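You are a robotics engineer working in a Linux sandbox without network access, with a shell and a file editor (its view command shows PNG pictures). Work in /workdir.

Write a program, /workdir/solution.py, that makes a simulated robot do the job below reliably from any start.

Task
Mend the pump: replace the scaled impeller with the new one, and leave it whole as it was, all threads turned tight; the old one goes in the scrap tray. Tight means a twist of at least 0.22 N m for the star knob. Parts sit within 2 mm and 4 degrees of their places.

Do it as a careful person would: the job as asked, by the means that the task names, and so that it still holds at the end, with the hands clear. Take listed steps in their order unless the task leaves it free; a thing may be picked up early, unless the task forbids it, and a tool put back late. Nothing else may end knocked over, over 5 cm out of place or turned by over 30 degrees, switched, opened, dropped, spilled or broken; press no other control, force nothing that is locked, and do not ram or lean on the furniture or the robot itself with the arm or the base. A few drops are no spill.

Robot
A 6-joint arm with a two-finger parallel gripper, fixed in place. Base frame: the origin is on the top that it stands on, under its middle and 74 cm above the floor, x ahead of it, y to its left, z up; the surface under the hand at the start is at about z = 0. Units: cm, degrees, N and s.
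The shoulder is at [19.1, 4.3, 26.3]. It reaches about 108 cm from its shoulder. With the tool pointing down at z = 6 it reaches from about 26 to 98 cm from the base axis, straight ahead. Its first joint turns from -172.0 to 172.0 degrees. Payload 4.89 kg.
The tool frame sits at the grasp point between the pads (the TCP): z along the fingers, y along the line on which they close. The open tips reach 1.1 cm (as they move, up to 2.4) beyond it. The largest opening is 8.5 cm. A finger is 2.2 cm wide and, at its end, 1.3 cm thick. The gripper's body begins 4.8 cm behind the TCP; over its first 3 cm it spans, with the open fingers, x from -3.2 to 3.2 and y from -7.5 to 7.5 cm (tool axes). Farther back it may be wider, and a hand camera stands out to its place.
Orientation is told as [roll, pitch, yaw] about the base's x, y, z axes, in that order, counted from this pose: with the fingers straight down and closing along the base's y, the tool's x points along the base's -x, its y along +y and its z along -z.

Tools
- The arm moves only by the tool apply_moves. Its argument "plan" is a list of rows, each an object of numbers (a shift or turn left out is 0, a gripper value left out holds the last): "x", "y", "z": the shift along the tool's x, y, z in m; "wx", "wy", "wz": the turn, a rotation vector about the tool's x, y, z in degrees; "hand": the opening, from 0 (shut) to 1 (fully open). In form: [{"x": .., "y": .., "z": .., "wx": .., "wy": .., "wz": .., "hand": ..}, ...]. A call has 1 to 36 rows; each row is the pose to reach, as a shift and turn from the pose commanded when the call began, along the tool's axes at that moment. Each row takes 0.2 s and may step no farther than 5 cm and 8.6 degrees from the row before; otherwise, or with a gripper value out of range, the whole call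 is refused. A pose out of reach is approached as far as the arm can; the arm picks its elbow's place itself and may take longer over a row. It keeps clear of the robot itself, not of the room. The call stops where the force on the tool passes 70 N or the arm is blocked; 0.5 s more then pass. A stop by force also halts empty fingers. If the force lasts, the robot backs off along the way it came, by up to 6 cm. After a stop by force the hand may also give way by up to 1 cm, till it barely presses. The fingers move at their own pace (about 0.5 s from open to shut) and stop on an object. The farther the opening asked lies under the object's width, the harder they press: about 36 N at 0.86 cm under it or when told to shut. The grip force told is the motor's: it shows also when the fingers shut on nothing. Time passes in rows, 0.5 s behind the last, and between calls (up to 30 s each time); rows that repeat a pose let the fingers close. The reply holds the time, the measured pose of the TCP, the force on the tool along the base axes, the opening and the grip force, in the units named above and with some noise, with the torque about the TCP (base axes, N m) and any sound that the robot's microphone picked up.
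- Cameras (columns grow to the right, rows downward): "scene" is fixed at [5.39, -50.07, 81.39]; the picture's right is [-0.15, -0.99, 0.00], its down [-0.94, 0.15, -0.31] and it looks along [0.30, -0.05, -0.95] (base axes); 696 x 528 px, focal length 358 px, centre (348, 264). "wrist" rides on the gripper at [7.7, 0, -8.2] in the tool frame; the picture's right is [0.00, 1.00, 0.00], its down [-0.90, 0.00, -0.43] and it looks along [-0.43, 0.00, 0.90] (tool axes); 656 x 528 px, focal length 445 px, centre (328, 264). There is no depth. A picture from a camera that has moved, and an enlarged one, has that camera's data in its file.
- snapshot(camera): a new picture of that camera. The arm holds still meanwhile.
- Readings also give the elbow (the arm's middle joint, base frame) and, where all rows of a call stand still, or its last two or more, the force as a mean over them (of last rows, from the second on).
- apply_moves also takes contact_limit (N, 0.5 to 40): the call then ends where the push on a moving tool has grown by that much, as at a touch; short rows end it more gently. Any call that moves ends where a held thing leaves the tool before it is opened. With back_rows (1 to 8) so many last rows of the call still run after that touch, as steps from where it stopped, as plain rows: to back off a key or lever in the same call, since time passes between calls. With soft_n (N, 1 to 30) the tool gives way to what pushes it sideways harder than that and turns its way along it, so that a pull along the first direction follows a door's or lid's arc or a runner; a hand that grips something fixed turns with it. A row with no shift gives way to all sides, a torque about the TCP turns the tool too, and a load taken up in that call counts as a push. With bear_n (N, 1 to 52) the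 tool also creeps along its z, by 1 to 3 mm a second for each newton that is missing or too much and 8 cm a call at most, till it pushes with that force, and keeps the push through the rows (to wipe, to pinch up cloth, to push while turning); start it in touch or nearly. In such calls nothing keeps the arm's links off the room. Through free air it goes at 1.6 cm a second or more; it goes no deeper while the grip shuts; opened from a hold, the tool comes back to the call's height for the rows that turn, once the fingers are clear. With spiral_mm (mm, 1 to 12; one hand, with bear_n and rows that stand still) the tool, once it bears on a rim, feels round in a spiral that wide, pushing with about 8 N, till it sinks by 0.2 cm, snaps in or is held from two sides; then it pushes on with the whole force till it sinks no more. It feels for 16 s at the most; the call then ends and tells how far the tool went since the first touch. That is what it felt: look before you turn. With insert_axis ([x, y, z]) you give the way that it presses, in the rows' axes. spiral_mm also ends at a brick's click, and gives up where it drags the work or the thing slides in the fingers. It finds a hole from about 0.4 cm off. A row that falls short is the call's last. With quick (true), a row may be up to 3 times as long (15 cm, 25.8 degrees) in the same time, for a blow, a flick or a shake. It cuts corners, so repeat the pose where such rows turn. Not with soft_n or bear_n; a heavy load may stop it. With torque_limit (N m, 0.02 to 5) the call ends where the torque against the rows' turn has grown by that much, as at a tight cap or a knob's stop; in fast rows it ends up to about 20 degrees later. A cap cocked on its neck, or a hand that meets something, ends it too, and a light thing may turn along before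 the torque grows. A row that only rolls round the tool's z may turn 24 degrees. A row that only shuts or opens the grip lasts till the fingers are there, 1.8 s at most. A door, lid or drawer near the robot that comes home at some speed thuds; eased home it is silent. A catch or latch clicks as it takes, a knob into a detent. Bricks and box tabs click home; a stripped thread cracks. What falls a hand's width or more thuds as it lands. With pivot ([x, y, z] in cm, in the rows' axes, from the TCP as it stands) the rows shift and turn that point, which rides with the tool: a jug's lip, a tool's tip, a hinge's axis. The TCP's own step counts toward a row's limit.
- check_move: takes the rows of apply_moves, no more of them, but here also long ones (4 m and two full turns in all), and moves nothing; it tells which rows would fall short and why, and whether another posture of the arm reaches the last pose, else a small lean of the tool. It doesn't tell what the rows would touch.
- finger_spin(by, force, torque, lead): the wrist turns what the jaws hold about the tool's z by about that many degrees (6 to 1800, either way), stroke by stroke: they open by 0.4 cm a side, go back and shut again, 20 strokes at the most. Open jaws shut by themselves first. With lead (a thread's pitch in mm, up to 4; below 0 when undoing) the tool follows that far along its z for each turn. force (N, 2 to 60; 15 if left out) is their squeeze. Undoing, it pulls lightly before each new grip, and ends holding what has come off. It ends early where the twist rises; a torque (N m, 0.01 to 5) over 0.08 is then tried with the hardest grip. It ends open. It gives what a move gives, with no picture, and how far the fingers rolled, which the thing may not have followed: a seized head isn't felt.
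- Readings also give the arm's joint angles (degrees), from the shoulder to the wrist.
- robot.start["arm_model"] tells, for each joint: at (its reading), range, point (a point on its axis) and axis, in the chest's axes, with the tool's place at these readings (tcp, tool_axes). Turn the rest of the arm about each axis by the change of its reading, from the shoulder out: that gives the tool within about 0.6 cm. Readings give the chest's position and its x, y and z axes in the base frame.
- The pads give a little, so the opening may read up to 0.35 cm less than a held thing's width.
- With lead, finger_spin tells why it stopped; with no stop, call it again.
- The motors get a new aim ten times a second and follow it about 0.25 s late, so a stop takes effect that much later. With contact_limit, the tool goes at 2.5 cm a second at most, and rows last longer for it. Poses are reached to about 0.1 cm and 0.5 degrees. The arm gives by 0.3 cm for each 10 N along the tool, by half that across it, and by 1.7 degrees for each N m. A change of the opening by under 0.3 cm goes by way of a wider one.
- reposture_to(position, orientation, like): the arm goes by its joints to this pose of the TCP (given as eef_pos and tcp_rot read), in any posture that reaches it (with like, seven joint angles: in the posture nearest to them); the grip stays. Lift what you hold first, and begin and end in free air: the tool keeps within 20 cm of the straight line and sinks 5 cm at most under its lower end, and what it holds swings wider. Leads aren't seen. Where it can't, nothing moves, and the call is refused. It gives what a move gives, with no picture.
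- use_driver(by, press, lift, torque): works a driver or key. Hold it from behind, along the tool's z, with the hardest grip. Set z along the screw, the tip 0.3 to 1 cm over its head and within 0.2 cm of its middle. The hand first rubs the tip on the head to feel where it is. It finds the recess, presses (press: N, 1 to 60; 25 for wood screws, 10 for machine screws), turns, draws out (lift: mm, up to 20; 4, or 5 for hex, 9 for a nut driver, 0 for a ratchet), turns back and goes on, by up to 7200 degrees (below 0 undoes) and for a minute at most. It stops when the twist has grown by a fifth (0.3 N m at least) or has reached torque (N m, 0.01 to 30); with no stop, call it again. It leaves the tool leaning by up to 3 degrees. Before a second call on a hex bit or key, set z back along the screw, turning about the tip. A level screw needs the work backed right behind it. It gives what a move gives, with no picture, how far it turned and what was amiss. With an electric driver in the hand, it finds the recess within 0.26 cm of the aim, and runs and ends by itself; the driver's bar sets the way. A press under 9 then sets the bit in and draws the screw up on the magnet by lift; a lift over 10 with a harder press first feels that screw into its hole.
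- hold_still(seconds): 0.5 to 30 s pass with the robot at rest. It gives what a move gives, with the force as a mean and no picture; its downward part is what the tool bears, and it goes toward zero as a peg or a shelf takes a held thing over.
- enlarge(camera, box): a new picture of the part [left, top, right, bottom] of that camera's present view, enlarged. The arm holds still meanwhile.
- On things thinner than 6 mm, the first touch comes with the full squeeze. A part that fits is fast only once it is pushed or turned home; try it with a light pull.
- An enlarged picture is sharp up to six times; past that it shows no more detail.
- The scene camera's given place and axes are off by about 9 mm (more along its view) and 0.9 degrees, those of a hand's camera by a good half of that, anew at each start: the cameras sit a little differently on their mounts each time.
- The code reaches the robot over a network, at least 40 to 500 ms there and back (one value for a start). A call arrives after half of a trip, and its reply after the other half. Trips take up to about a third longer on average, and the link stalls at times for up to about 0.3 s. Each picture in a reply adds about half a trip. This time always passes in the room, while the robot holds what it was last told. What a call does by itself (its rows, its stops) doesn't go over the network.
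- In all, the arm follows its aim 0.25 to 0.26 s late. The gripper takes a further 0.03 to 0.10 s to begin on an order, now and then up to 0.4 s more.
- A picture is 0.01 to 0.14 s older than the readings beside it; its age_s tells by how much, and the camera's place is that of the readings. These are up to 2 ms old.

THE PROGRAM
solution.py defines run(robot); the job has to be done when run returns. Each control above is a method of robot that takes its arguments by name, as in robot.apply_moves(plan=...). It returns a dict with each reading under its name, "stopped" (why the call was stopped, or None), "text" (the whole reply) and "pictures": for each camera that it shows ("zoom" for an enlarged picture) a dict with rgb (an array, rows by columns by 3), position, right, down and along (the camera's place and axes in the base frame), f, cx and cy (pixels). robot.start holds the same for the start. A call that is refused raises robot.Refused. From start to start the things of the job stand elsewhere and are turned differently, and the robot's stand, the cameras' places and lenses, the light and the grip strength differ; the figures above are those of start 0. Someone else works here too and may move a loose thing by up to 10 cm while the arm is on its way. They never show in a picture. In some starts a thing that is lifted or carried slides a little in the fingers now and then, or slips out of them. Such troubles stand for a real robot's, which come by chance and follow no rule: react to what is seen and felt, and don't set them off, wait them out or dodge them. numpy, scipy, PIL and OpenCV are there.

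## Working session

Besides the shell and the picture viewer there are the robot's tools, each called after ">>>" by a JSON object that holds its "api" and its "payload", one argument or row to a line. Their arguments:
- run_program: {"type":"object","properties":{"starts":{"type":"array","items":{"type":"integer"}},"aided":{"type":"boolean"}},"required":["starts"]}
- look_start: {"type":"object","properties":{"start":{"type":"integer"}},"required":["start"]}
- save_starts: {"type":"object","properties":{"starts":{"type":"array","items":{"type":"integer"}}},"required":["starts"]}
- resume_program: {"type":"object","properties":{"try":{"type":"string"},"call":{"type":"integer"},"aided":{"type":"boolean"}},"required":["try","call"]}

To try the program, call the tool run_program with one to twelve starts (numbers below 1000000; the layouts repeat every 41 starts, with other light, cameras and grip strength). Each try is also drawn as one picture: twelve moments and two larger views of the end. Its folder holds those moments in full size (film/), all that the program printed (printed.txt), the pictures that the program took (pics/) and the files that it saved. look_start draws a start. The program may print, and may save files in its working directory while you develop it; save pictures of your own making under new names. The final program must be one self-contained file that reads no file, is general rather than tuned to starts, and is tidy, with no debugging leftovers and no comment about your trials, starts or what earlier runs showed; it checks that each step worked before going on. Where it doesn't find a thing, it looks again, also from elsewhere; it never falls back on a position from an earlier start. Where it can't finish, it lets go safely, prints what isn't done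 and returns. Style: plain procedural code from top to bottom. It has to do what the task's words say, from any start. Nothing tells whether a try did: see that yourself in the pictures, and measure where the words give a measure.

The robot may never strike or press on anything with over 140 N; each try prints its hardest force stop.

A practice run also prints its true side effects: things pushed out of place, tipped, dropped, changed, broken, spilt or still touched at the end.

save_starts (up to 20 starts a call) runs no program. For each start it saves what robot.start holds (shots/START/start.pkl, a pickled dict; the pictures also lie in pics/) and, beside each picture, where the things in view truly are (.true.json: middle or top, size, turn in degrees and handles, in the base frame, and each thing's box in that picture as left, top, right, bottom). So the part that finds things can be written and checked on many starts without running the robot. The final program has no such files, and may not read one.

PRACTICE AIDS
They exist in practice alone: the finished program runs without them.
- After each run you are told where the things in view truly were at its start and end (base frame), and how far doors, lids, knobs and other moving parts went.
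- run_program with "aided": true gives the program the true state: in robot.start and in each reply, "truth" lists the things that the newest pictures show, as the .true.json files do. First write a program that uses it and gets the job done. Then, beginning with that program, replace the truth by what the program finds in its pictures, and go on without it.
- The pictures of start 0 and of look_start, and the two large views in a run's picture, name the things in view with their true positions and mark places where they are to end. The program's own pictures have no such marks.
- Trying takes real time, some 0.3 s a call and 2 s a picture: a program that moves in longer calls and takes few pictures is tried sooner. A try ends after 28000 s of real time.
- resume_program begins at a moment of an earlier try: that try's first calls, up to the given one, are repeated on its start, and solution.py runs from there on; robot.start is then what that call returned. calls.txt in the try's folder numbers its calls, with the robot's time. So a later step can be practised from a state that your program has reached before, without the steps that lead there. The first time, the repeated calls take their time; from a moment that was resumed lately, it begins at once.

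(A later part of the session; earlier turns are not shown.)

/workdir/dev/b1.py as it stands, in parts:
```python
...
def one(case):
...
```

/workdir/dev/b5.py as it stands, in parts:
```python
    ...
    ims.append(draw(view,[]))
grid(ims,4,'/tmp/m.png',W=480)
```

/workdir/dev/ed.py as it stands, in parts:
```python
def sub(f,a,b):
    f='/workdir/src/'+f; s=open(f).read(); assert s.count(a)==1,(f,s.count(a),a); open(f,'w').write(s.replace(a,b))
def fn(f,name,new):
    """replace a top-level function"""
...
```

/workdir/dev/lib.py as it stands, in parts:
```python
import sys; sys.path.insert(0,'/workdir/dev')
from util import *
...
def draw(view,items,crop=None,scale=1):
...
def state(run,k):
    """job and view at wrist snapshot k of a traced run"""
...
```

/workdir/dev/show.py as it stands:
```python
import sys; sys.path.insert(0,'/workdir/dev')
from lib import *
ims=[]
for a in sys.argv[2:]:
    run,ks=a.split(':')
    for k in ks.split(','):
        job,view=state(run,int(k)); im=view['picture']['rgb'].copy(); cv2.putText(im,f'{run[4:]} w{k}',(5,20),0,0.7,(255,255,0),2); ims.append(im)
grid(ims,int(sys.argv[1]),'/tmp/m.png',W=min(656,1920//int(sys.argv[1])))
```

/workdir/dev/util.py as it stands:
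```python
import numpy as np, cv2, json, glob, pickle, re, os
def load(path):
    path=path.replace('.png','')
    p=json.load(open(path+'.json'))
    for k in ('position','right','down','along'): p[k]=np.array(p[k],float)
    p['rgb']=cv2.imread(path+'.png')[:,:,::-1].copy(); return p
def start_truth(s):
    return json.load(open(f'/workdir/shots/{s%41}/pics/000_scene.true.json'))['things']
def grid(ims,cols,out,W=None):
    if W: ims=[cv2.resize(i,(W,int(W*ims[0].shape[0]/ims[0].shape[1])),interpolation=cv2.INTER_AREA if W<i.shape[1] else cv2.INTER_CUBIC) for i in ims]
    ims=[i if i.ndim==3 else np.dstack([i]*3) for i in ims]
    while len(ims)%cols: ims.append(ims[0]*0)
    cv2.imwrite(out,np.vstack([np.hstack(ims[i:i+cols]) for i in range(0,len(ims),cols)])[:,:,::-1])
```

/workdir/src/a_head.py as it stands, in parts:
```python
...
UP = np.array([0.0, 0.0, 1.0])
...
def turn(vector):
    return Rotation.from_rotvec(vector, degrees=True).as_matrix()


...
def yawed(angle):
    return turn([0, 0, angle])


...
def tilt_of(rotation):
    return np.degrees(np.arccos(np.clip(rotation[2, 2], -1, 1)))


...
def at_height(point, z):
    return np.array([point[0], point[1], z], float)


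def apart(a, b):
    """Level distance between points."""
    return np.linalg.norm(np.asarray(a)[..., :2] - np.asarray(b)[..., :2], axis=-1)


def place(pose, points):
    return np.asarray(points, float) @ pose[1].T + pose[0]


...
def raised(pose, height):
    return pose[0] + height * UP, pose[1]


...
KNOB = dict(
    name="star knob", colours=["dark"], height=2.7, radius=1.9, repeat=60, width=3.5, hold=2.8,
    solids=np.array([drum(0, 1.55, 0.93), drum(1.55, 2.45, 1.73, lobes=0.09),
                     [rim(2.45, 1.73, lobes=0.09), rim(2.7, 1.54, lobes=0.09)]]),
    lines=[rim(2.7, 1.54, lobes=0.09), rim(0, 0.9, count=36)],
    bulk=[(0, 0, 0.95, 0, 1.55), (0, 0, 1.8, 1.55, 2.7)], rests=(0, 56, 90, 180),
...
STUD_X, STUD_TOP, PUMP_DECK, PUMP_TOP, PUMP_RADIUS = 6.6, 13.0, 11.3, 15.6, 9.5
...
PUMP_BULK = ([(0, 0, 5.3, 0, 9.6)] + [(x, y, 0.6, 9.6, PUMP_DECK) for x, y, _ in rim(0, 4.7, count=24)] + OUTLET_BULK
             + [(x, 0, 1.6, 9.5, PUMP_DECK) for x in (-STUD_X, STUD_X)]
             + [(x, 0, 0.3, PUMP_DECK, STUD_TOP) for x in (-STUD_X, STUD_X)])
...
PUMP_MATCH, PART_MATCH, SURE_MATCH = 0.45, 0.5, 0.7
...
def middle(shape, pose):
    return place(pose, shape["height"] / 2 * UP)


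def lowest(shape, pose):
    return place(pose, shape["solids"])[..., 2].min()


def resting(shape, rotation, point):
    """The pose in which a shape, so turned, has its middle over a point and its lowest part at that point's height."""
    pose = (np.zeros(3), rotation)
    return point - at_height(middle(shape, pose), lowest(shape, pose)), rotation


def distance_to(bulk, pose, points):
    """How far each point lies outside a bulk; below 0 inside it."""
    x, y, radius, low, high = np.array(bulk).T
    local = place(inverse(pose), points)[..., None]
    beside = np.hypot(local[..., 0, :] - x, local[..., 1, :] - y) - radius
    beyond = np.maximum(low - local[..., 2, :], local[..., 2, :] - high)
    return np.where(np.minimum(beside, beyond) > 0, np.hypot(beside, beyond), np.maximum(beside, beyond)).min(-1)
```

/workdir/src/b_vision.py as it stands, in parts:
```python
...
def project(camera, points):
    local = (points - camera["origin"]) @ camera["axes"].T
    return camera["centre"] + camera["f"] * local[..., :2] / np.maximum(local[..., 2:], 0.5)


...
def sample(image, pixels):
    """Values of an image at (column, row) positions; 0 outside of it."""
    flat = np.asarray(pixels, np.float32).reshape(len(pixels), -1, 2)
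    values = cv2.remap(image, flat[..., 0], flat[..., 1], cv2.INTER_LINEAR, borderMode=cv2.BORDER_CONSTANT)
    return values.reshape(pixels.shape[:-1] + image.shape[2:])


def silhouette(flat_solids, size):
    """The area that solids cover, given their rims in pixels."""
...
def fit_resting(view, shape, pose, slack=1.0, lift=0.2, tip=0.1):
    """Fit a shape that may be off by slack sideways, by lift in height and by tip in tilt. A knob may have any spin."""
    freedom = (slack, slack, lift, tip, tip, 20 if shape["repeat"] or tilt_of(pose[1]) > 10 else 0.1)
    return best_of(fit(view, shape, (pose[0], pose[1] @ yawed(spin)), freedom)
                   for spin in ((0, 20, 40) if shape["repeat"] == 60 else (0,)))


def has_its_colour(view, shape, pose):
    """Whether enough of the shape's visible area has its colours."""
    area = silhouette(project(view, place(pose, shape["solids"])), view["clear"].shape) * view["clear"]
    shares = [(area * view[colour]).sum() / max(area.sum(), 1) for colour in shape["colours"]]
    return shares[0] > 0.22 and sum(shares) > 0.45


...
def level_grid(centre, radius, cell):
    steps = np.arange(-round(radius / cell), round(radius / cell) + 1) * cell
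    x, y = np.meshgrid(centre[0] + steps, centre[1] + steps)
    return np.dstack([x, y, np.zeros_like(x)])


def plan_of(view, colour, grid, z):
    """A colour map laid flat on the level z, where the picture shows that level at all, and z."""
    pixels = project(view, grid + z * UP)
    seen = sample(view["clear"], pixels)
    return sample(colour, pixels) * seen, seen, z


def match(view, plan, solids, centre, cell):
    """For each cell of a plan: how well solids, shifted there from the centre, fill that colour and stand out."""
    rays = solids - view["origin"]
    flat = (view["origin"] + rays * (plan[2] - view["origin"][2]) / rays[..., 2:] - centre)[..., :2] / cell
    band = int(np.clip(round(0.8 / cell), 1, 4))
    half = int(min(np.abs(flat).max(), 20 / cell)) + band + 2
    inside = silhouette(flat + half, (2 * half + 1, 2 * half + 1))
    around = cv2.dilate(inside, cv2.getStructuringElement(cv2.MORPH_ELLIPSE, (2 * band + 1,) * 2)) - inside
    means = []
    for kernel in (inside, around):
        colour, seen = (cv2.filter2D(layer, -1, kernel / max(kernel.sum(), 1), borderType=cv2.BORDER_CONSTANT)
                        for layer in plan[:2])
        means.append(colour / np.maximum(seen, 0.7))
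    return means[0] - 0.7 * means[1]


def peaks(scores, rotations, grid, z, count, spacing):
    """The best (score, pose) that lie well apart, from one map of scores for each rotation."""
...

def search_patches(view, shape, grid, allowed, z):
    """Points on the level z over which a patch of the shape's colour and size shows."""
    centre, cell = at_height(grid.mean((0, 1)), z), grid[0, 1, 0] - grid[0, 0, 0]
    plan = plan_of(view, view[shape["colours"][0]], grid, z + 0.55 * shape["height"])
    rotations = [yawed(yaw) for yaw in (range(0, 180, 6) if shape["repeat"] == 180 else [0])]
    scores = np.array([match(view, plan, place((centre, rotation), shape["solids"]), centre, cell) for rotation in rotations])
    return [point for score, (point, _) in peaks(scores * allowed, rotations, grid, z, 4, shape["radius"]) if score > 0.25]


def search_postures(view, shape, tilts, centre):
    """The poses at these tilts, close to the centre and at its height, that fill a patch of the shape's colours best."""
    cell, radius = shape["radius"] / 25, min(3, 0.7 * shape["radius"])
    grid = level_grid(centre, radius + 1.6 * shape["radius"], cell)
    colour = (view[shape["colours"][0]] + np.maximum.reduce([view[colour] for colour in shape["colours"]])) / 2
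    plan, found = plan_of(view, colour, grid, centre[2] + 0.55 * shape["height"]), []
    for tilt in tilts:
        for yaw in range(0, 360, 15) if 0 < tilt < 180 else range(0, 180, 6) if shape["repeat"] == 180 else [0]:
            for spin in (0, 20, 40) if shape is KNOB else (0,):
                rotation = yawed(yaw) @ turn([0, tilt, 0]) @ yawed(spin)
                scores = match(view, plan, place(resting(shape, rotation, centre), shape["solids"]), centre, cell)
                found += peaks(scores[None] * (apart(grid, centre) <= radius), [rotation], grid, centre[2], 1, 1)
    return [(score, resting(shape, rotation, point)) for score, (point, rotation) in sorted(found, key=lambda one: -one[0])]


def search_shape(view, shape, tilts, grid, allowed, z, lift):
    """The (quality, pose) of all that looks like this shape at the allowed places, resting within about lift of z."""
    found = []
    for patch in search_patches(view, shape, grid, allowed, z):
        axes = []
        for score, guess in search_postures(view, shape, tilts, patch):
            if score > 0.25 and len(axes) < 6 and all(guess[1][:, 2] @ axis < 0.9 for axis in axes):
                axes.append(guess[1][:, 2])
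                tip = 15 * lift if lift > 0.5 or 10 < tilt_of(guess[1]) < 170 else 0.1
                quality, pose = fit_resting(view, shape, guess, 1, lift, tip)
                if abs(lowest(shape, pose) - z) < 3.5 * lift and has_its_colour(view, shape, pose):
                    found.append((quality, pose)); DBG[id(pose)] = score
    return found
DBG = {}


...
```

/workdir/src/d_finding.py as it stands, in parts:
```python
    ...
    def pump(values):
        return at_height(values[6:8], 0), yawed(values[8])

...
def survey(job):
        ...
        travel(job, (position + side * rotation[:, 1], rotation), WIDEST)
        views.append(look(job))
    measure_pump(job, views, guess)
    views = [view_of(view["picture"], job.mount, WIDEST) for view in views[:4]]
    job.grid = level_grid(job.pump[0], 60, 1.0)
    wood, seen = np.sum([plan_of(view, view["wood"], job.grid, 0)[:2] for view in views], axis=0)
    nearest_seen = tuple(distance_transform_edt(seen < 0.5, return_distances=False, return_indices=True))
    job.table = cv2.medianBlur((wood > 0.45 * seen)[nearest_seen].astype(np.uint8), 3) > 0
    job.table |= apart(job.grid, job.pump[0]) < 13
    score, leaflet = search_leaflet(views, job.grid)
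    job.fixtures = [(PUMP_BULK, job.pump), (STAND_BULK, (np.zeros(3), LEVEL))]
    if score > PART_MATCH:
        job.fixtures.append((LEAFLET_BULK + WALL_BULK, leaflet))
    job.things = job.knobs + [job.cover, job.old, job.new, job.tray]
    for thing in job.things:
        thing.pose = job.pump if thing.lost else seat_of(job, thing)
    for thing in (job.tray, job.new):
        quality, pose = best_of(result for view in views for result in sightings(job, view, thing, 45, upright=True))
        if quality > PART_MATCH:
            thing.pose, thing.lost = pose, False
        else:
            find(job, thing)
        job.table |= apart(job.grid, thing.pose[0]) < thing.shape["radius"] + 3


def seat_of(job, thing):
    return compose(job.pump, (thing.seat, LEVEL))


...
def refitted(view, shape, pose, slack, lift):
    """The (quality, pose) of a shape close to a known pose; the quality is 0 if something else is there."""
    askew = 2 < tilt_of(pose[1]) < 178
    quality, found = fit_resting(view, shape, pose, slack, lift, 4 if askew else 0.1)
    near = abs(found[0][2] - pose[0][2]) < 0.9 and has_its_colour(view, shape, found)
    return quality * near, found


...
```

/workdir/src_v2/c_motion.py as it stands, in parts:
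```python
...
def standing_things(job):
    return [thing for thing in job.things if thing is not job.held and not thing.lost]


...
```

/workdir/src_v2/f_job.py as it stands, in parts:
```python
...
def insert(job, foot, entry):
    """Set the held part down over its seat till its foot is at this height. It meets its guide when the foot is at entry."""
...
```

```bash
cat /tmp/bash_jobs.1000/4d50d53d7c8c/stdout /tmp/bash_jobs.1000/4d50d53d7c8c/stderr
```

```text
347 308 133
none_false 018_start31 40 1 [21.8, 40.3, 1.5] 53 vis0.0 d39 (q0.66 s0.65 e30.0 t39 z2) (q0.61 s0.70 e34.4 t36 z2) (q0.55 s0.56 e29.9 t38 z2)
none_false 018_start31 41 1 [21.8, 40.3, 1.5] 53 vis0.0 d48 (q0.62 s0.53 e37.0 t37 z2) (q0.61 s0.42 e38.9 t1 z12) (q0.51 s0.35 e38.0 t17 z11)
none_false 018_start31 42 1 [21.8, 40.3, 1.5] 53 vis0.0 d19 (q0.74 s0.00 e42.7 t53 z12)
none_false 018_start31 44 1 [21.8, 40.3, 1.5] 53 vis0.0 d44 (q0.64 s0.63 e39.0 t41 z13) (q0.60 s0.68 e34.0 t4 z1) (q0.58 s0.55 e34.8 t38 z2)
false 018_start50 12 0 [57.6, 20.3, 16.0] 0 vis1.0 d30 (q0.76 s0.66 e18.6 t90 z2) (q0.64 s0.43 e3.4 t85 z13) (q0.58 s0.74 e19.5 t90 z2)
false 018_start50 13 0 [57.6, 20.3, 16.0] 0 vis1.0 d21 (q0.70 s0.72 e17.8 t90 z2) (q0.65 s0.45 e5.2 t89 z12) (q0.63 s0.60 e16.0 t89 z2)
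none_false 018_start50 81 1 [86.7, 1.9, 1.5] 58 vis0.0 d55 (q0.78 s0.68 e41.6 t33 z2) (q0.72 s0.59 e45.6 t37 z2) (q0.66 s0.60 e45.4 t38 z2)
none_false 018_start50 82 1 [86.7, 1.9, 1.5] 58 vis0.0 d42 (q0.63 s0.69 e41.2 t33 z2) (q0.59 s0.59 e40.4 t34 z2) (q0.57 s0.60 e40.3 t33 z2)
none_false 018_start50 83 1 [86.7, 1.9, 1.5] 58 vis0.0 d53 (q0.79 s0.70 e39.7 t32 z13) (q0.71 s0.54 e43.0 t21 z13) (q0.68 s0.72 e39.8 t6 z12)
none_false 018_start50 84 1 [86.7, 1.9, 1.5] 58 vis0.0 d49 (q0.70 s0.64 e39.3 t32 z2) (q0.68 s0.62 e38.4 t32 z2) (q0.67 s0.66 e44.0 t30 z2)
none_false 018_start50 86 1 [86.7, 1.9, 1.5] 58 vis0.0 d46 (q0.64 s0.74 e41.7 t34 z2) (q0.64 s0.72 e43.0 t34 z2) (q0.61 s0.78 e41.7 t2 z1)
none_false 018_start50 87 1 [86.7, 1.9, 1.5] 58 vis0.0 d46 (q0.59 s0.54 e43.7 t19 z13) (q0.59 s0.68 e44.0 t50 z13) (q0.54 s0.66 e43.8 t24 z13)
none_false 018_start54 84 1 [16.5, 34.7, 1.4] 180 vis0.7 d41 (q0.78 s0.57 e35.0 t93 z13) (q0.78 s0.56 e35.6 t110 z13) (q0.75 s0.85 e0.1 t0 z3)
none_false 018_start55 51 0 [32.5, 37.8, -72.5] 58 vis0.0 d113 (q0.66 s0.71 e77.0 t28 z2) (q0.54 s0.61 e88.2 t8 z13) (q0.53 s0.74 e87.5 t44 z13)
none_false 018_start55 52 0 [32.5, 37.8, -72.5] 58 vis0.0 d104 (q0.66 s0.70 e89.0 t41 z14) (q0.64 s0.57 e76.8 t35 z2) (q0.54 s0.71 e87.7 t25 z13)
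none_false 018_start55 55 0 [32.5, 37.8, -72.5] 58 vis0.0 d95 (q0.55 s0.47 e77.0 t35 z2)
none_false 018_start55 56 0 [32.5, 37.8, -72.5] 58 vis0.0 d117 (q0.71 s0.62 e77.5 t33 z2) (q0.66 s0.64 e77.4 t3 z1) (q0.65 s0.60 e77.9 t2 z1)
none_false 018_start55 57 0 [32.5, 37.8, -72.5] 58 vis0.0 d104 (q0.57 s0.53 e86.8 t55 z13)
none_false 018_start55 58 0 [32.5, 37.8, -72.5] 58 vis0.0 d90 (q0.58 s0.58 e75.6 t30 z2)
none_false 018_start55 59 0 [32.5, 37.8, -72.5] 58 vis0.0 d93 (q0.55 s0.65 e77.1 t25 z2) (q0.51 s0.55 e75.8 t3 z1)
none_false 018_start55 60 0 [32.5, 37.8, -72.5] 58 vis0.0 d116 (q0.67 s0.69 e87.3 t20 z12) (q0.62 s0.66 e87.5 t32 z13) (q0.60 s0.73 e87.3 t22 z12)
none_false 018_start55 61 0 [32.5, 37.8, -72.5] 58 vis0.0 d104 (q0.73 s0.70 e75.5 t31 z2) (q0.54 s0.62 e75.7 t33 z2) (q0.52 s0.61 e75.6 t32 z2)
none_false 018_start55 62 0 [32.5, 37.8, -72.5] 58 vis0.0 d110 (q0.51 s0.37 e88.1 t6 z12)
none_false 018_start55 64 0 [32.5, 37.8, -72.5] 58 vis0.0 d98 (q0.53 s0.51 e77.3 t3 z1) (q0.51 s0.51 e77.6 t33 z2) (q0.51 s0.53 e77.8 t33 z2)
none_false 018_start55 66 0 [32.5, 37.8, -72.5] 58 vis0.0 d102 (q0.55 s0.66 e87.6 t38 z13) (q0.55 s0.61 e75.9 t31 z2) (q0.54 s0.64 e77.0 t31 z2)
none_false 018_start55 69 0 [32.5, 37.8, -72.5] 58 vis0.0 d97 (q0.65 s0.49 e76.9 t35 z2) (q0.60 s0.57 e76.6 t32 z2) (q0.57 s0.57 e76.7 t36 z2)
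none_false 018_start55 71 0 [32.5, 37.8, -72.5] 58 vis0.0 d90 (q0.64 s0.47 e87.3 t120 z14) (q0.64 s0.66 e87.1 t50 z11) (q0.63 s0.52 e76.4 t1 z1)
none_false 018_start7 13 0 [54.3, -68.9, -72.6] 180 vis0.0 d110 (q0.69 s0.70 e80.2 t91 z2) (q0.55 s0.67 e79.9 t127 z1) (q0.54 s0.66 e80.4 t91 z2)
none_false 018_start7 14 0 [54.3, -68.9, -72.6] 180 vis0.0 d98 (q0.82 s0.61 e89.6 t167 z11) (q0.74 s0.72 e89.7 t170 z11) (q0.68 s0.69 e89.9 t138 z12)
none_false 018_start7 15 0 [54.3, -68.9, -72.6] 180 vis0.0 d107 (q0.55 s0.47 e78.3 t89 z2) (q0.54 s0.47 e78.5 t90 z2) (q0.53 s0.48 e78.4 t90 z2)
none_false 018_start7 17 0 [54.3, -68.9, -72.6] 180 vis0.0 d103 (q0.68 s0.41 e80.3 t90 z2) (q0.67 s0.63 e80.5 t126 z1) (q0.65 s0.65 e80.4 t126 z1)
false 018_start70 33 1 [42.3, -63.4, 1.9] 90 vis1.0 d38 (q0.65 s0.61 e23.1 t33 z12) (q0.63 s0.61 e10.8 t0 z2) (q0.62 s0.72 e18.4 t34 z1)
none_false 018_start70 34 1 [42.3, -63.4, 1.9] 90 vis0.2 d36 (q0.65 s0.64 e18.5 t2 z2) (q0.64 s0.65 e18.5 t34 z1) (q0.61 s0.65 e21.7 t7 z13)
none_false 018_start70 37 1 [42.3, -63.4, 1.9] 90 vis0.0 d39 (q0.76 s0.62 e15.1 t2 z2) (q0.75 s0.70 e16.4 t1 z2) (q0.75 s0.62 e16.6 t0 z2)
none_false 018_start70 38 1 [42.3, -63.4, 1.9] 90 vis0.0 d31 (q0.70 s0.38 e15.7 t1 z2) (q0.67 s0.34 e15.5 t1 z2) (q0.61 s0.73 e18.2 t0 z12)
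none_false 018_start70 42 1 [42.3, -63.4, 1.9] 90 vis0.0 d36 (q0.77 s0.65 e20.5 t1 z2) (q0.69 s0.60 e20.9 t0 z2) (q0.69 s0.68 e20.8 t0 z2)
none_false 018_start70 43 1 [42.3, -63.4, 1.9] 90 vis0.8 d35 (q0.66 s0.59 e21.5 t35 z1) (q0.64 s0.53 e20.6 t1 z2) (q0.58 s0.43 e14.4 t90 z3)
none_false 018_start70 44 1 [42.3, -63.4, 1.9] 90 vis0.0 d30 (q0.68 s0.71 e18.6 t1 z2) (q0.67 s0.69 e18.6 t1 z2) (q0.58 s0.61 e18.5 t1 z2)
none_false 018_start70 45 1 [42.3, -63.4, 1.9] 90 vis0.5 d23 (q0.68 s0.30 e12.6 t0 z2) (q0.65 s0.71 e0.6 t2 z2) (q0.59 s0.42 e17.5 t0 z2)
none_false 018_start70 46 1 [42.3, -63.4, 1.9] 90 vis0.0 d19 (q0.80 s0.59 e18.5 t3 z2) (q0.79 s0.71 e18.6 t2 z2) (q0.79 s0.68 e18.6 t2 z2)
none_false 018_start70 47 1 [42.3, -63.4, 1.9] 90 vis0.0 d27 (q0.71 s0.40 e18.1 t35 z1) (q0.68 s0.00 e26.4 t90 z12) (q0.61 s0.42 e17.5 t35 z1)
none_false 018_start70 52 1 [42.3, -63.4, 1.9] 90 vis0.0 d16 (q0.63 s0.63 e10.5 t0 z2) (q0.59 s0.53 e10.1 t1 z2) (q0.56 s0.53 e10.0 t90 z0)
miss 018_start74 84 0 [66.6, -42.3, 1.5] 58 vis1.0 d13 
{'ok': 80, 'pose': 0, 'false': 3, 'miss': 1, 'none_ok': 10, 'none_false': 39} time 17.4
ok q [0.52 0.71 0.78 0.85] false q [0.56 0.66 0.74 0.79 0.84]
ok s [0.54 0.72 0.79 0.82] false s [0.53 0.69 0.73 0.78 0.88]

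real	19m22.558s
user	37m34.601s
sys	0m4.352s
```

```bash
cd /workdir; cat > dev/b6.py <<'E'
import sys; sys.path.insert(0,'/workdir/dev')
from lib import *
R=pickle.load(open(sys.argv[1],'rb')); ims=[]
for r in R:
    run,k,i,tr=r['case']; bad=[x for x in r['res'] if x[1]>2.5]
    if bad and bad[0][0]>float(sys.argv[2]) and len(ims)<32:
        job,view=state(run,k); thing=(job.knobs+[job.cover,job.old,job.new])[i]
        im=draw(view,[(thing.shape,bad[0][3])],crop=200); cv2.putText(im,'%s %d q%.2f z%.0f'%(run[9:],k,bad[0][0],bad[0][3][0][2]),(3,15),0,0.5,(255,255,0),1); ims.append(im)
grid(ims,8,'/tmp/m.png',W=240)
E
python dev/b6.py /tmp/k1.pkl 0.66
```

```text
(no output)
```

View /tmp/m.png

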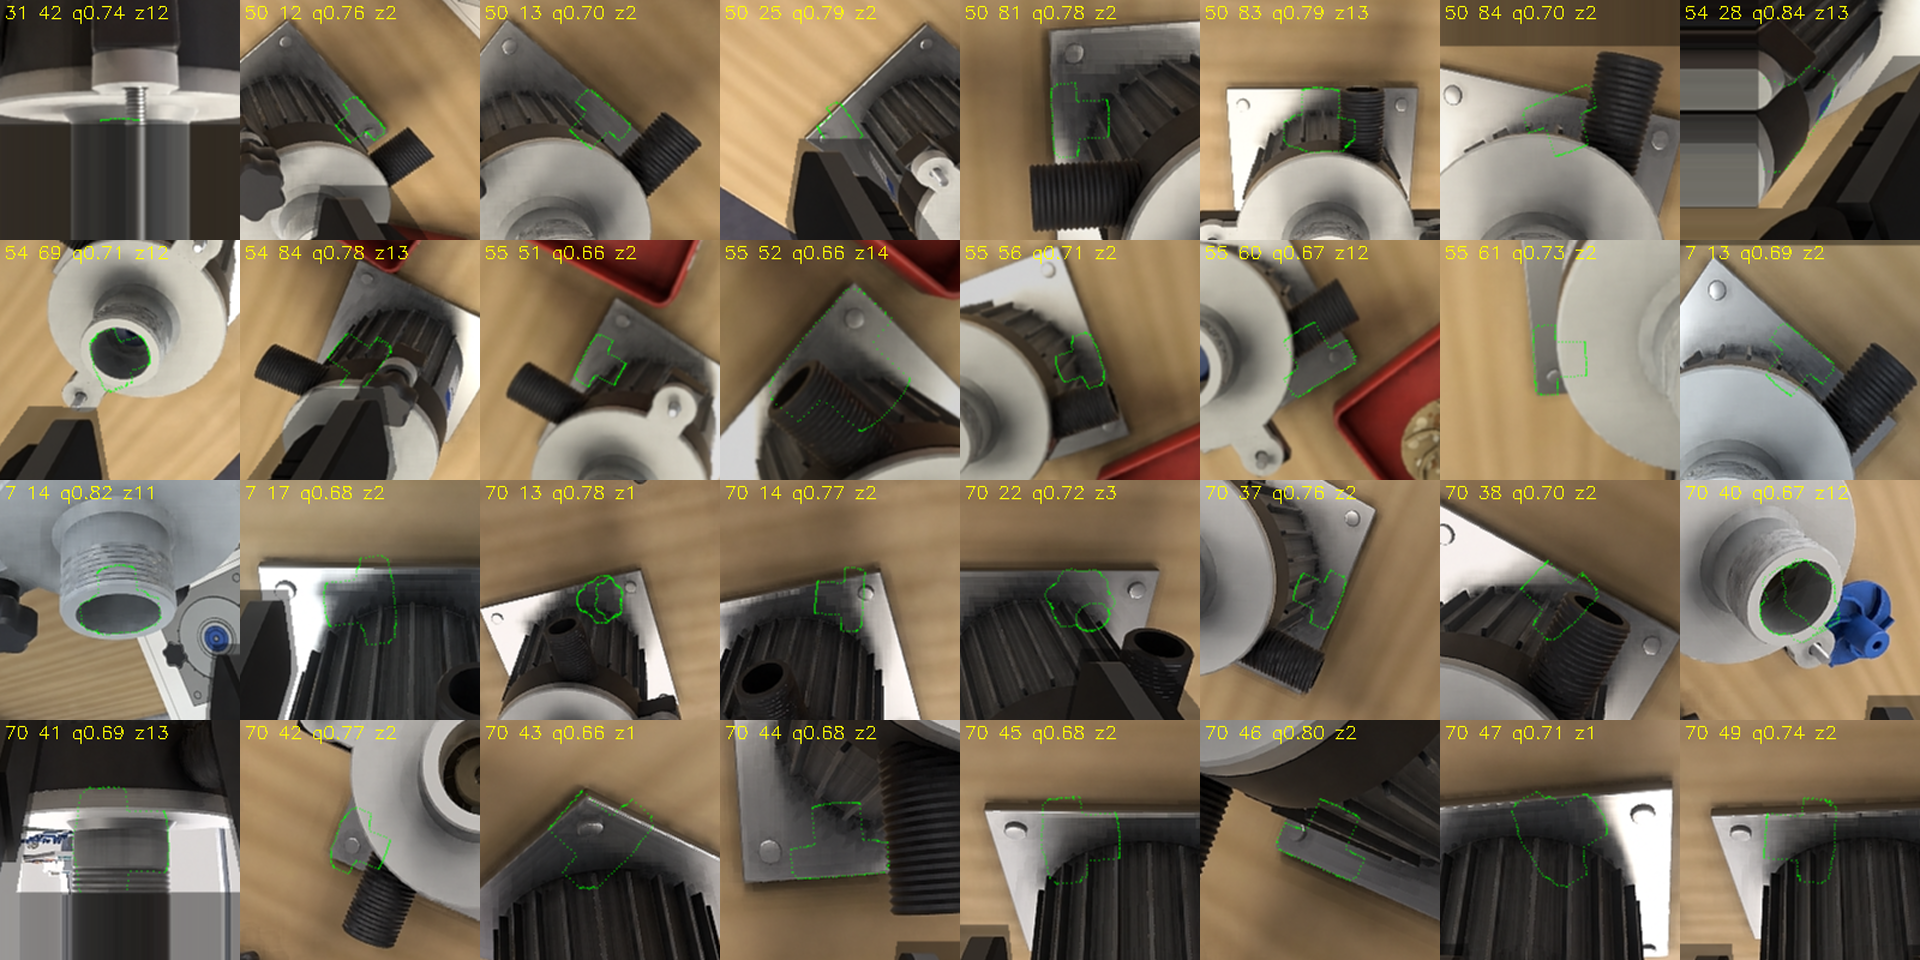

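```bash
cd /workdir; cat > dev/b7.py <<'E'
import sys; sys.path.insert(0,'/workdir/dev')
from lib import *
R=pickle.load(open(sys.argv[1],'rb')); T=[];F=[]
for r in R:
    run,k,i,tr=r['case']
    if not r['res']: continue
    job,view=state(run,k); shape=(job.knobs+[job.cover,job.old,job.new])[i].shape
    col=np.maximum.reduce([view[c] for c in shape['colours']])
    light=np.log(view['smooth'][...,1]+6)
    good=[x for x in r['res'] if x[1]<0.7 and x[2]<12][:1]
    for x in good+[x for x in r['res'] if x[1]>2.5]:
        pose=x[3]; m=silhouette(project(view,place(pose,shape['solids'])),view['clear'].shape)
        px=view['f']/np.linalg.norm(pose[0]-view['origin']); b=int(round(0.4*px))+1
        band=cv2.dilate(m,cv2.getStructuringElement(cv2.MORPH_ELLIPSE,(2*b+1,)*2))-m
        c=view['clear']; mean=lambda a,w:(a*w*c).sum()/max((w*c).sum(),1)
        vis=(m*c).sum()/(px*px*7.5)
        (T if x[1]<0.7 else F).append((x[0],mean(col,m),mean(col,band),mean(light,m),mean(light,band),(m*c).sum()/max(m.sum(),1),vis,pose[0][2],run,k))
pickle.dump((T,F),open('/tmp/tf.pkl','wb'))
t=np.array([x[:8] for x in T]); f=np.array([x[:8] for x in F]); print(len(t),len(f))
for n,g in (('q',lambda a:a[:,0]),('in',lambda a:a[:,1]),('in-band',lambda a:a[:,1]-a[:,2]),('light',lambda a:a[:,4]-a[:,3]),('vis',lambda a:a[:,6]),('q+c',lambda a:a[:,0]+a[:,1]-a[:,2])):
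    print(n,'true',np.percentile(g(t),[0,3,10,25,50]),'false',np.percentile(g(f),[50,75,90,97,100]))
print(sorted([(round(x[0]+x[1]-x[2],2),round(x[6],1),round(x[7]))+x[8:] for x in T])[:8]); print(sorted([(round(x[0]+x[1]-x[2],2),round(x[6],1),round(x[7]))+x[8:] for x in F])[::-1][:12])
E
python dev/b7.py /tmp/k1.pkl
```

```text
82 607
q true [0.52 0.65 0.75 0.78 0.85] false [0.57 0.62 0.67 0.75 0.84]
in true [0.75 0.78 0.82 0.84 0.88] false [0.9  0.95 0.98 0.99 1.  ]
in-band true [0.66 0.73 0.77 0.8  0.83] false [0.32 0.4  0.5  0.68 0.87]
light true [0.18 0.33 0.4  0.62 0.82] false [0.1  0.3  0.5  0.72 1.25]
vis true [0.96 1.18 1.2  1.26 1.53] false [1.4  1.62 1.94 2.25 2.59]
q+c true [1.31 1.42 1.54 1.61 1.66] false [0.91 0.99 1.14 1.26 1.46]
[(np.float64(1.31), np.float64(1.6), 2, '018_start70', 45), (np.float64(1.32), np.float64(1.2), 3, '018_start74', 72), (np.float64(1.36), np.float64(2.0), 1, '018_start0', 16), (np.float64(1.49), np.float64(1.9), 2, '018_start70', 31), (np.float64(1.51), np.float64(1.9), 2, '018_start70', 56), (np.float64(1.51), np.float64(2.3), 1, '018_start31', 35), (np.float64(1.52), np.float64(1.7), 1, '018_start54', 99), (np.float64(1.54), np.float64(1.3), 2, '018_start74', 76)]
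[(np.float64(1.46), np.float64(1.1), 14, '018_start70', 33), (np.float64(1.43), np.float64(1.5), 13, '018_start70', 40), (np.float64(1.43), np.float64(1.5), 2, '018_start74', 81), (np.float64(1.41), np.float64(1.4), 12, '018_start54', 69), (np.float64(1.4), np.float64(1.3), 11, '018_start7', 14), (np.float64(1.39), np.float64(1.5), 12, '018_start70', 40), (np.float64(1.34), np.float64(1.3), 14, '018_start70', 40), (np.float64(1.34), np.float64(1.3), 13, '018_start70', 33), (np.float64(1.33), np.float64(1.6), 12, '018_start54', 69), (np.float64(1.32), np.float64(1.5), 12, '018_start70', 33), (np.float64(1.32), np.float64(1.5), 1, '018_start74', 81), (np.float64(1.32), np.float64(1.2), 13, '018_start70', 40)]
```

```bash
cd /workdir; python dev/show.py 3 018_start50:12,13,14 018_start74:81,84 018_start70:33; dev/E 018_start50 | head -20; dev/L 018_start50 INJECT 40
```

```text
== 018_start50
63: INJECT star knob row 8 of 18
     TRUE star knob [57.6, 20.3] y-64.0 t0 z14.7
70: !unscrew RuntimeError('the star knob has slipped out of the fingers')
     TRUE star knob [57.4, 20.3] y-64.0 t4 z14.6
157: INJECT star knob row 7 of 13
     TRUE star knob [75.3, 21.4] y-75.0 t0 z0.0
164: !unscrew RuntimeError('the star knob has slipped out of the fingers')
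     TRUE pump cover [49.9, 20.5] y-180.0 t0 z10.6
244: INJECT scaled impeller row 11 of 12
     TRUE scaled impeller [29.3, 22.9] y-165.0 t0 z0.4
249: !scrap RuntimeError('the scaled impeller has slipped out of the fingers')
     TRUE new impeller [72.4, 7.7] y143.0 t0 z0.0
339: INJECT cover row 11 of 24
     TRUE pump cover [73.1, 4.2] y-169.0 t0 z0.0
344: !fit_part RuntimeError('the cover has slipped out of the fingers')
     TRUE pump cover [73.1, 4.1] y-169.0 t0 z0.0
460: INJECT star knob row 0 of 29
     TRUE star knob [82.9, 12.5] y-76.0 t0 z0.0
465: !screw_on RuntimeError('the star knob has slipped out of the fingers')
INJECT star knob row 8 of 18
#33 15  t265 [68.15 18.35 20.29] [0.1 -0.1 135.7] F [-0.6 0.1 -0.1] Tz 0.01 w 0.0 j7 -131.2 
TRUE star knob [57.6 20.3] y-64.0 t0 z14.7
#34 1  t266 [68.15 18.35 20.29] [0.1 -0.1 135.7] F [-0.3 -0.9 -0.3] Tz 0.03 w 4.5 j7 -131.2 
!carry_over RuntimeError('the star knob has slipped out of the fingers')
!park RuntimeError('the star knob has slipped out of the fingers')
!put_aside RuntimeError('the star knob has slipped out of the fingers')
!unscrew RuntimeError('the star knob has slipped out of the fingers')
>unscrew star knob
>find star knob
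#35 6  t268 [68.13 18.34 32.14] [0.1 -0.1 135.7] F [-0.1 0.0 0.2] Tz -0.04 w 8.51 j7 -131.2 
<sightings 25 [[0.88 (57.34 20.36 14.43 y-3.7 t0.5@48)] [0.83 (42.43 14.03 0.91 y-139.0 t61.5@-179)] [0.72 (40.90 13.93 2.76 y-120.1 t180.0@103)]]
#37 6  t278 [57.44 20.37 27.64] [-0.3 0.0 127.9] F [0.4 -0.4 1.2] Tz 0.01 w 8.51 j7 -120.4 
<sightings 6 [[0.89 (57.42 20.35 14.56 y-3.3 t1.4@4)] [0.60 (49.28 22.12 12.20 y-102.1 t53.1@-148)] [0.59 (49.48 12.44 13.26 y107.1 t91.4@78)]]
<spot star knob 5 -> True q0.00 pose=(57.42 20.35 14.56 y-3.3 t1.4@4)
<find star knob -> None q0.00 pose=(57.42 20.35 14.56 y-3.3 t1.4@4)
>put_aside star knob
>take star knob
<choose_grasp star knob -> G(57.49 20.35 17.36 y86.7 t1.4@4) w3.5 s0 
#39 10  t287 [57.95 20.46 27.46] [1.4 0.4 86.8] F [-0.4 0.3 0.6] Tz 0.0 w 5.68 j7 -79.2 
#40 1 {'cl': 5} t288 [57.85 20.43 27.42] [1.3 0.3 86.9] F [-0.2 -0.5 -1.0] Tz 0.01 w 5.68 j7 -79.3 
<spot star knob 14 -> True q0.91 pose=(57.44 20.36 14.61 y-3.2 t1.4@-16)
#42 12 {'cl': 5} t292 [57.63 20.41 21.56] [1.6 -0.1 86.9] F [-0.3 -0.4 -1.1] Tz 0.01 w 5.68 j7 -79.5 
<refit star knob -> True q0.88 pose=(57.44 20.35 14.64 y-3.2 t1.4@-16)
#44 9 {'cl': 5} t295 [57.52 20.37 17.66] [1.2 -0.3 86.9] F [-0.1 -0.4 -0.6] Tz -0.01 w 5.68 j7 -79.5 
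<refit star knob -> True q0.75 pose=(57.43 20.31 14.66 y-2.8 t1.4@-16)
#46 1 {'cl': 8} t297 [57.43 20.24 17.55] [1.2 -0.3 86.9] F [-0.3 0.2 -0.5] Tz 0.02 w 5.68 j7 -79.7 
#47 1  t298 [57.43 20.25 17.55] [1.2 -0.3 86.9] F [0.3 -0.3 -0.1] Tz 0.01 w 3.55 j7 -79.7 
TRUE star knob [57.4 20.3] y-64.0 t4 z14.6
<take_hold star knob 3.50 -> None 
#48 6 {'cl': 15} t300 [57.43 20.17 20.06] [1.2 -0.3 86.9] F [-0.3 0.0 -0.5] Tz 0.03 w 3.55 j7 -79.7 
TRUE star knob [57.4 20.3] y-64.0 t4 z17.1
<check_grip -> True q0.80 grasp=(0.03 0.07 -2.81 y-91.4 t1.9@-64) part=(57.30 20.22 17.25 y-4.4 t3.0@7)
<draw_up -> None 
<take -> None 
>park
<parking_place cover -> [71.91 22.45 0.0] 
<parking_place star knob -> [82.91 12.45 0.0] 
#50 12  t306 [82.95 12.53 20.59] [-1.8 -0.8 75.1] F [0.5 0.5 -0.6] Tz -0.02 w 3.55 j7 -75.9 
TRUE star knob [83.0 12.6] y-75.0 t1 z17.7
```

View /tmp/m.png

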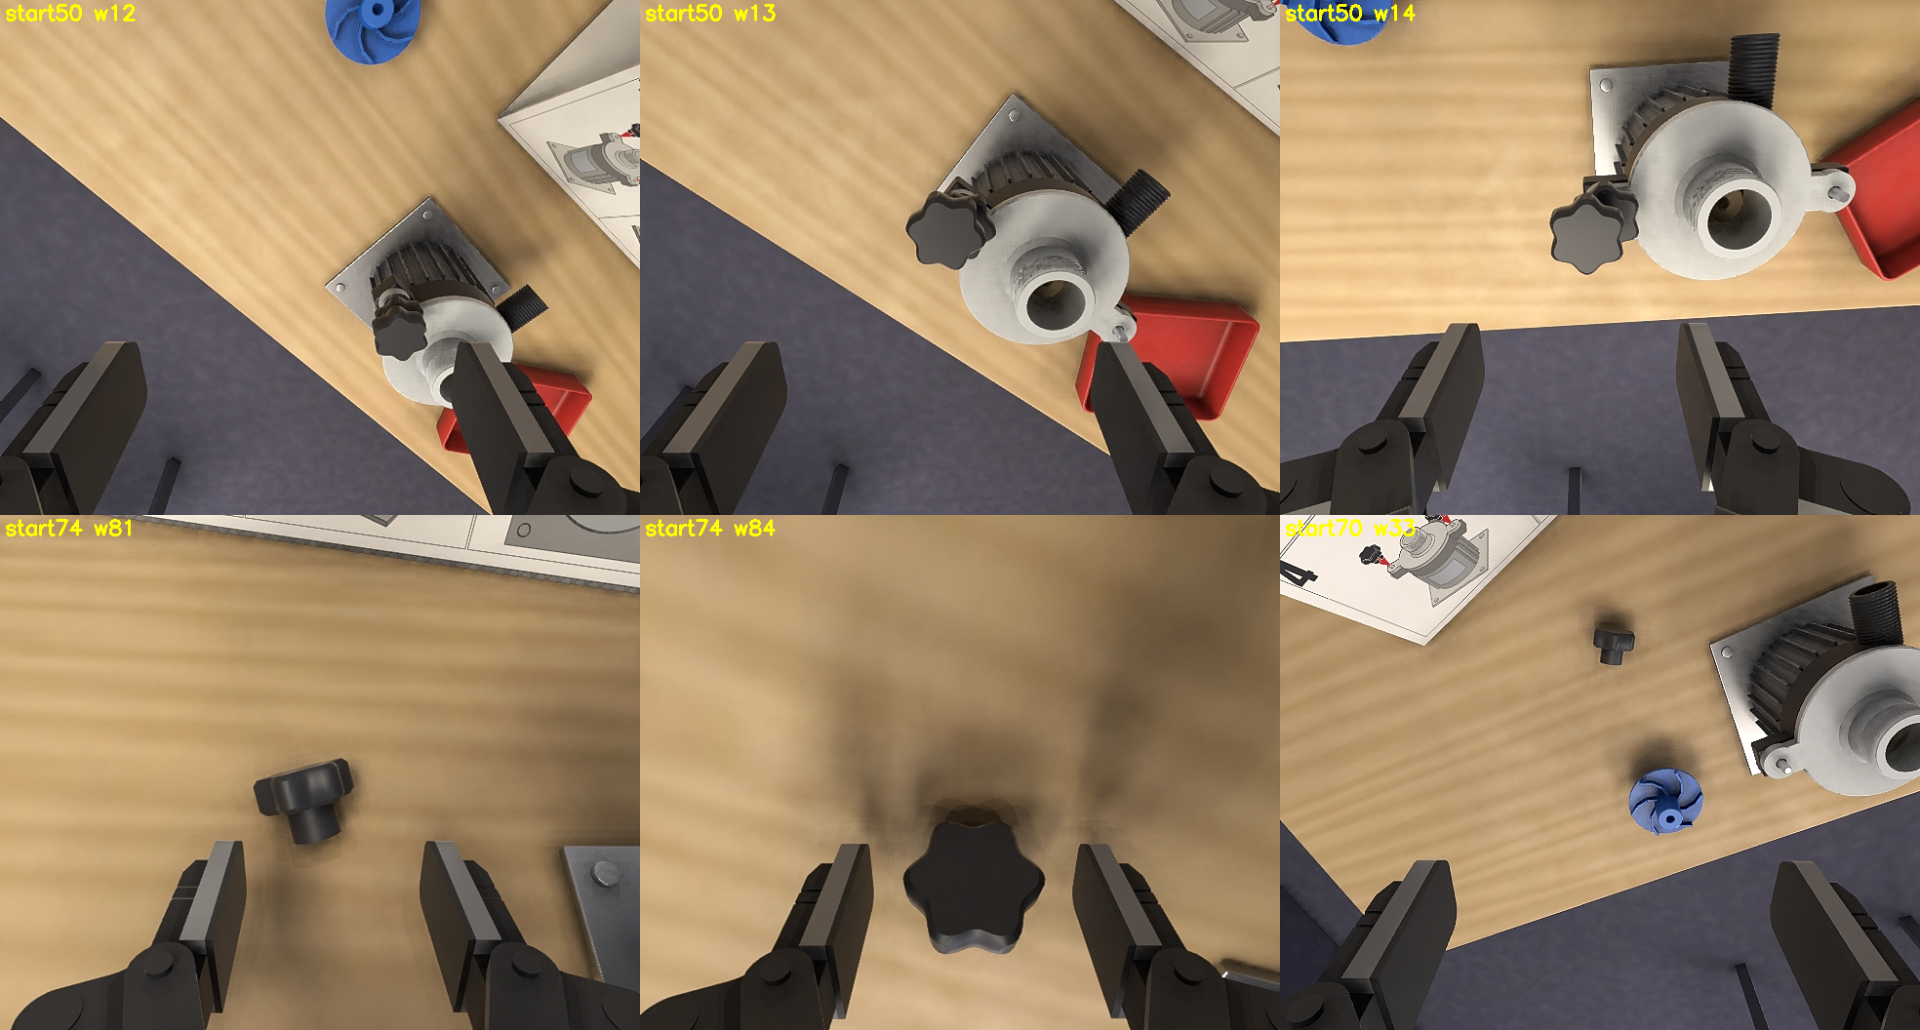

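```bash
cd /workdir; cat > /tmp/e2.py <<'E'
import sys; sys.path.insert(0,'/workdir/dev')
from ed import *
fn('b_vision.py','without','')
sub('b_vision.py','DBG = {}\n','')
fn('b_vision.py','has_its_colour','''
def all_colours(view, shape):
    """How much each pixel looks like the shape; its first colour counts double."""
    return (view[shape["colours"][0]] + np.maximum.reduce([view[colour] for colour in shape["colours"]])) / 2


def margin_of(mask, width):
    return cv2.dilate(mask, cv2.getStructuringElement(cv2.MORPH_ELLIPSE, (2 * width + 1,) * 2)) - mask


def contrast_of(view, shape, pose):
    """How much of a shape's visible area has its colours, and how much more than of the margin round it."""
    area = silhouette(project(view, place(pose, shape["solids"])), view["clear"].shape)
    margin = margin_of(area, int(min(20, 0.4 * view["f"] / np.linalg.norm(pose[0] - view["origin"]))) + 1)
    inside, around = ((all_colours(view, shape) * mask * view["clear"]).sum() / max((mask * view["clear"]).sum(), 1)
                      for mask in (area, margin))
    return inside, inside - around
''')
sub('b_vision.py','''    around = cv2.dilate(inside, cv2.getStructuringElement(cv2.MORPH_ELLIPSE, (2 * band + 1,) * 2)) - inside
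    means = []
    for kernel in (inside, around):''','''    means = []
    for kernel in (inside, margin_of(inside, band)):''')
fn('b_vision.py','search_patches','''
def search_turns(view, shape, colour, rotations, centre, radius, cell):
    """A grid round the centre, and for each rotation the scores of the shape when it rests there at that height."""
    grid = level_grid(centre, radius + 1.6 * shape["radius"], cell)
    plan = plan_of(view, colour, grid, centre[2] + 0.55 * shape["height"])
    scores = [match(view, plan, place(resting(shape, rotation, centre), shape["solids"]), centre, cell)
              for rotation in rotations]
    return grid, np.array(scores) * (apart(grid, centre) <= radius)


def rotations_of(shape, tilts):
    """The turns that look different when a shape rests at these tilts."""
    rotations = []
    for tilt in tilts:
        yaws = range(0, 360, 15) if 0 < tilt < 180 else range(0, 180, 6) if shape["repeat"] == 180 else [0]
        rotations += [yawed(yaw) @ turn([0, tilt, 0]) @ yawed(spin)
                      for yaw in yaws for spin in ((0, 30) if shape is KNOB else (0,))]
    return rotations


def search_patches(view, shape, centre, radius):
    """Points at the centre's height over which a patch of the shape's colour and size shows, the best first."""
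    rotations, cell = rotations_of(shape, [0]), max(0.2, shape["radius"] / 20, radius / 100)
    grid, scores = search_turns(view, shape, view[shape["colours"][0]], rotations, centre, radius, cell)
    return [point for score, (point, _) in peaks(scores, rotations, grid, centre[2], 12, shape["radius"]) if score > 0.25]
''')
fn('b_vision.py','search_postures','''
def search_postures(view, shape, tilts, patch):
    """The poses at these tilts that fill a patch best, each with its axis pointing another way."""
    rotations, radius, poses = rotations_of(shape, tilts), min(3, 0.7 * shape["radius"]), []
    grid, scores = search_turns(view, shape, all_colours(view, shape), rotations, patch, radius, shape["radius"] / 25)
    for index in np.argsort(-scores.max((1, 2))):
        score, (point, rotation) = peaks(scores[[index]], [rotations[index]], grid, patch[2], 1, 1)[0]
        if score < 0.25 or len(poses) == 6:
            break
        if all(rotation[:, 2] @ pose[1][:, 2] < 0.9 for pose in poses):
            poses.append(resting(shape, rotation, point))
    return poses
''')
fn('b_vision.py','search_shape','''
def fit_patch(view, shape, tilts, patch, lift):
    """The (quality, pose) of each way in which the shape may make this patch, resting within about lift of its height."""
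    found = []
    for guess in search_postures(view, shape, tilts, patch):
        tip = 15 * lift if lift > 0.5 or 10 < tilt_of(guess[1]) < 170 else 0.1
        quality, pose = fit_resting(view, shape, guess, 1, lift, tip)
        contrast = contrast_of(view, shape, pose)[1]
        if quality > PART_MATCH and contrast > 0.1 and abs(lowest(shape, pose) - patch[2]) < 3.5 * lift:
            found.append((quality, pose)); DBG[id(pose)] = contrast
    return found
DBG = {}
''')
fn('d_finding.py','sightings','''
def could_be(job, view, thing, point):
    """Whether the thing's middle could be at this point: over a support, and not behind something that is known."""
    others = [(other.shape["bulk"], other.pose) for other in standing_things(job) if other is not thing]
    below, sight = np.linspace(point, point - 4 * UP, 9), np.linspace(point, view["origin"], 100)
    if point[2] < PUMP_DECK - 3:
        supported = sample(job.off_table, (point - job.grid[0, 0])[None, :2])[0] < thing.shape["radius"]
    else:
        supported = any(distance_to(bulk, pose, below).min() < 1 for bulk, pose in others + [(PUMP_BULK, job.pump)])
    hidden = any(distance_to(bulk, pose, sight).min() < -0.3 for bulk, pose in others + job.fixtures)
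    return supported and (thing is job.tray or not hidden)


def sightings(job, view, thing, radius, upright=False):
    """The (quality, pose) of all that may be this thing, on the table near its last place or on top of the pump."""
    shape, last, found = thing.shape, middle(thing.shape, thing.pose), []
    levels = [(at_height(last, 0.1), radius, (0,) if upright else shape["rests"], 0.2)]
    if not upright and thing is not job.tray and apart(last, job.pump[0]) < radius + PUMP_RADIUS:
        tilts = shape["rests"] + (() if shape["repeat"] else (30, 95))
        levels += [(at_height(job.pump[0], z), 7.5, tilts, 1.0) for z in (PUMP_DECK, PUMP_TOP - 1)[:1 + (shape is KNOB)]]
        found += [refitted(view, shape, raised(seat_of(job, thing), height), 0.3, 0.4) for height in (0, 0.6)]
    for centre, reach, tilts, lift in levels:
        patches = search_patches(view, shape, centre, reach)
        for patch in [point for point in patches if could_be(job, view, thing, point + shape["height"] / 2 * UP)][:2]:
            found += fit_patch(view, shape, tilts, patch, lift)
    return [(quality, pose) for quality, pose in found
            if quality > PART_MATCH and could_be(job, view, thing, middle(shape, pose))]
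''')
sub('d_finding.py','and has_its_colour(view, shape, found)','and contrast_of(view, shape, found)[0] > 0.35')
sub('d_finding.py','''        job.table |= apart(job.grid, thing.pose[0]) < thing.shape["radius"] + 3
''','''        job.table |= apart(job.grid, thing.pose[0]) < thing.shape["radius"] + 3
        job.off_table = distance_transform_edt(~job.table).astype(np.float32)
''')
sub('d_finding.py','''    job.table |= apart(job.grid, job.pump[0]) < 13
''','''    job.table |= apart(job.grid, job.pump[0]) < 13
    job.off_table = distance_transform_edt(~job.table).astype(np.float32)
''')
E
python /tmp/e2.py; (time OMP_NUM_THREADS=1 timeout 570 python dev/b1.py /tmp/k2.pkl k) 2>&1 | grep -v "^$\|user\|sys"; python dev/b2.py /tmp/k2.pkl v
```

```text
real	9m30.031sTraceback (most recent call last):
  File "/workdir/dev/b2.py", line 2, in <module>
    R=pickle.load(open(sys.argv[1],'rb')); n=dict(ok=0,pose=0,false=0,miss=0,none_ok=0,none_false=0)
                  ~~~~^^^^^^^^^^^^^^^^^^
FileNotFoundError: [Errno 2] No such file or directory: '/tmp/k2.pkl'
```

```bash
cd /workdir; cat > /tmp/p.py <<'E'
import sys; sys.path.insert(0,'/workdir/dev')
sys.argv=['x']
exec(open('/workdir/dev/b1.py').read().split("if __name__")[0])
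import cProfile,pstats
cases=[c for c in pickle.load(open('/tmp/cases.pkl','rb')) if c[0]=='018_start70' and c[1] in (33,48) and c[2]<2]
pr=cProfile.Profile(); pr.enable()
for c in cases: r=one(c); print(r['t'],[(round(x[0],2),round(x[1],1)) for x in r['res']])
pr.disable(); pstats.Stats(pr).sort_stats('cumtime').print_stats(22)
E
OMP_NUM_THREADS=1 python /tmp/p.py | cut -c1-150 | grep -v "^$"
```

```text
14.982088327407837 [(np.float64(0.74), np.float64(22.4)), (np.float64(0.69), np.float64(22.2)), (np.float64(0.68), np.float64(21.8)), (np.float64(0.64
         1118336 function calls (1116356 primitive calls) in 15.101 seconds
   Ordered by: cumulative time
   List reduced from 372 to 22 due to restriction <22>
   ncalls  tottime  percall  cumtime  percall filename:lineno(function)
        1    0.000    0.000   15.101   15.101 <string>:15(one)
        1    0.001    0.001   14.982   14.982 /workdir/src/d_finding.py:127(sightings)
        6    0.004    0.001   14.628    2.438 /workdir/src/b_vision.py:294(fit_patch)
        6    0.007    0.001    8.193    1.366 /workdir/src/b_vision.py:281(search_postures)
        9    0.039    0.004    8.141    0.905 /workdir/src/b_vision.py:255(search_turns)
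      606    0.244    0.000    7.920    0.013 /workdir/src/b_vision.py:203(match)
     3636    0.083    0.000    6.861    0.002 /workdir/src/b_vision.py:212(<genexpr>)
     2424    6.648    0.003    6.648    0.003 {filter2D}
     2543    0.013    0.000    6.054    0.002 {built-in method builtins.max}
       38    0.000    0.000    6.042    0.159 /workdir/src/b_vision.py:163(fit_resting)
       38    0.000    0.000    6.041    0.159 /workdir/src/b_vision.py:158(best_of)
      152    0.003    0.000    6.040    0.040 /workdir/src/b_vision.py:166(<genexpr>)
      114    0.253    0.002    6.032    0.053 /workdir/src/b_vision.py:134(fit)
      654    0.587    0.001    3.184    0.005 /workdir/src/b_vision.py:83(outline)
     1298    0.247    0.000    1.557    0.001 /workdir/src/b_vision.py:70(silhouette)
      648    0.299    0.000    1.186    0.002 /workdir/src/b_vision.py:112(edges_near)
     7776    0.037    0.000    1.015    0.000 /workdir/src/b_vision.py:144(pixels)
    17430    0.590    0.000    0.590    0.000 {method 'reduce' of 'numpy.ufunc' objects}
     8538    0.167    0.000    0.559    0.000 /workdir/src/b_vision.py:127(nudged)
     4591    0.045    0.000    0.507    0.000 /workdir/src/b_vision.py:63(sample)
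     9790    0.465    0.000    0.465    0.000 /workdir/src/b_vision.py:33(project)
```

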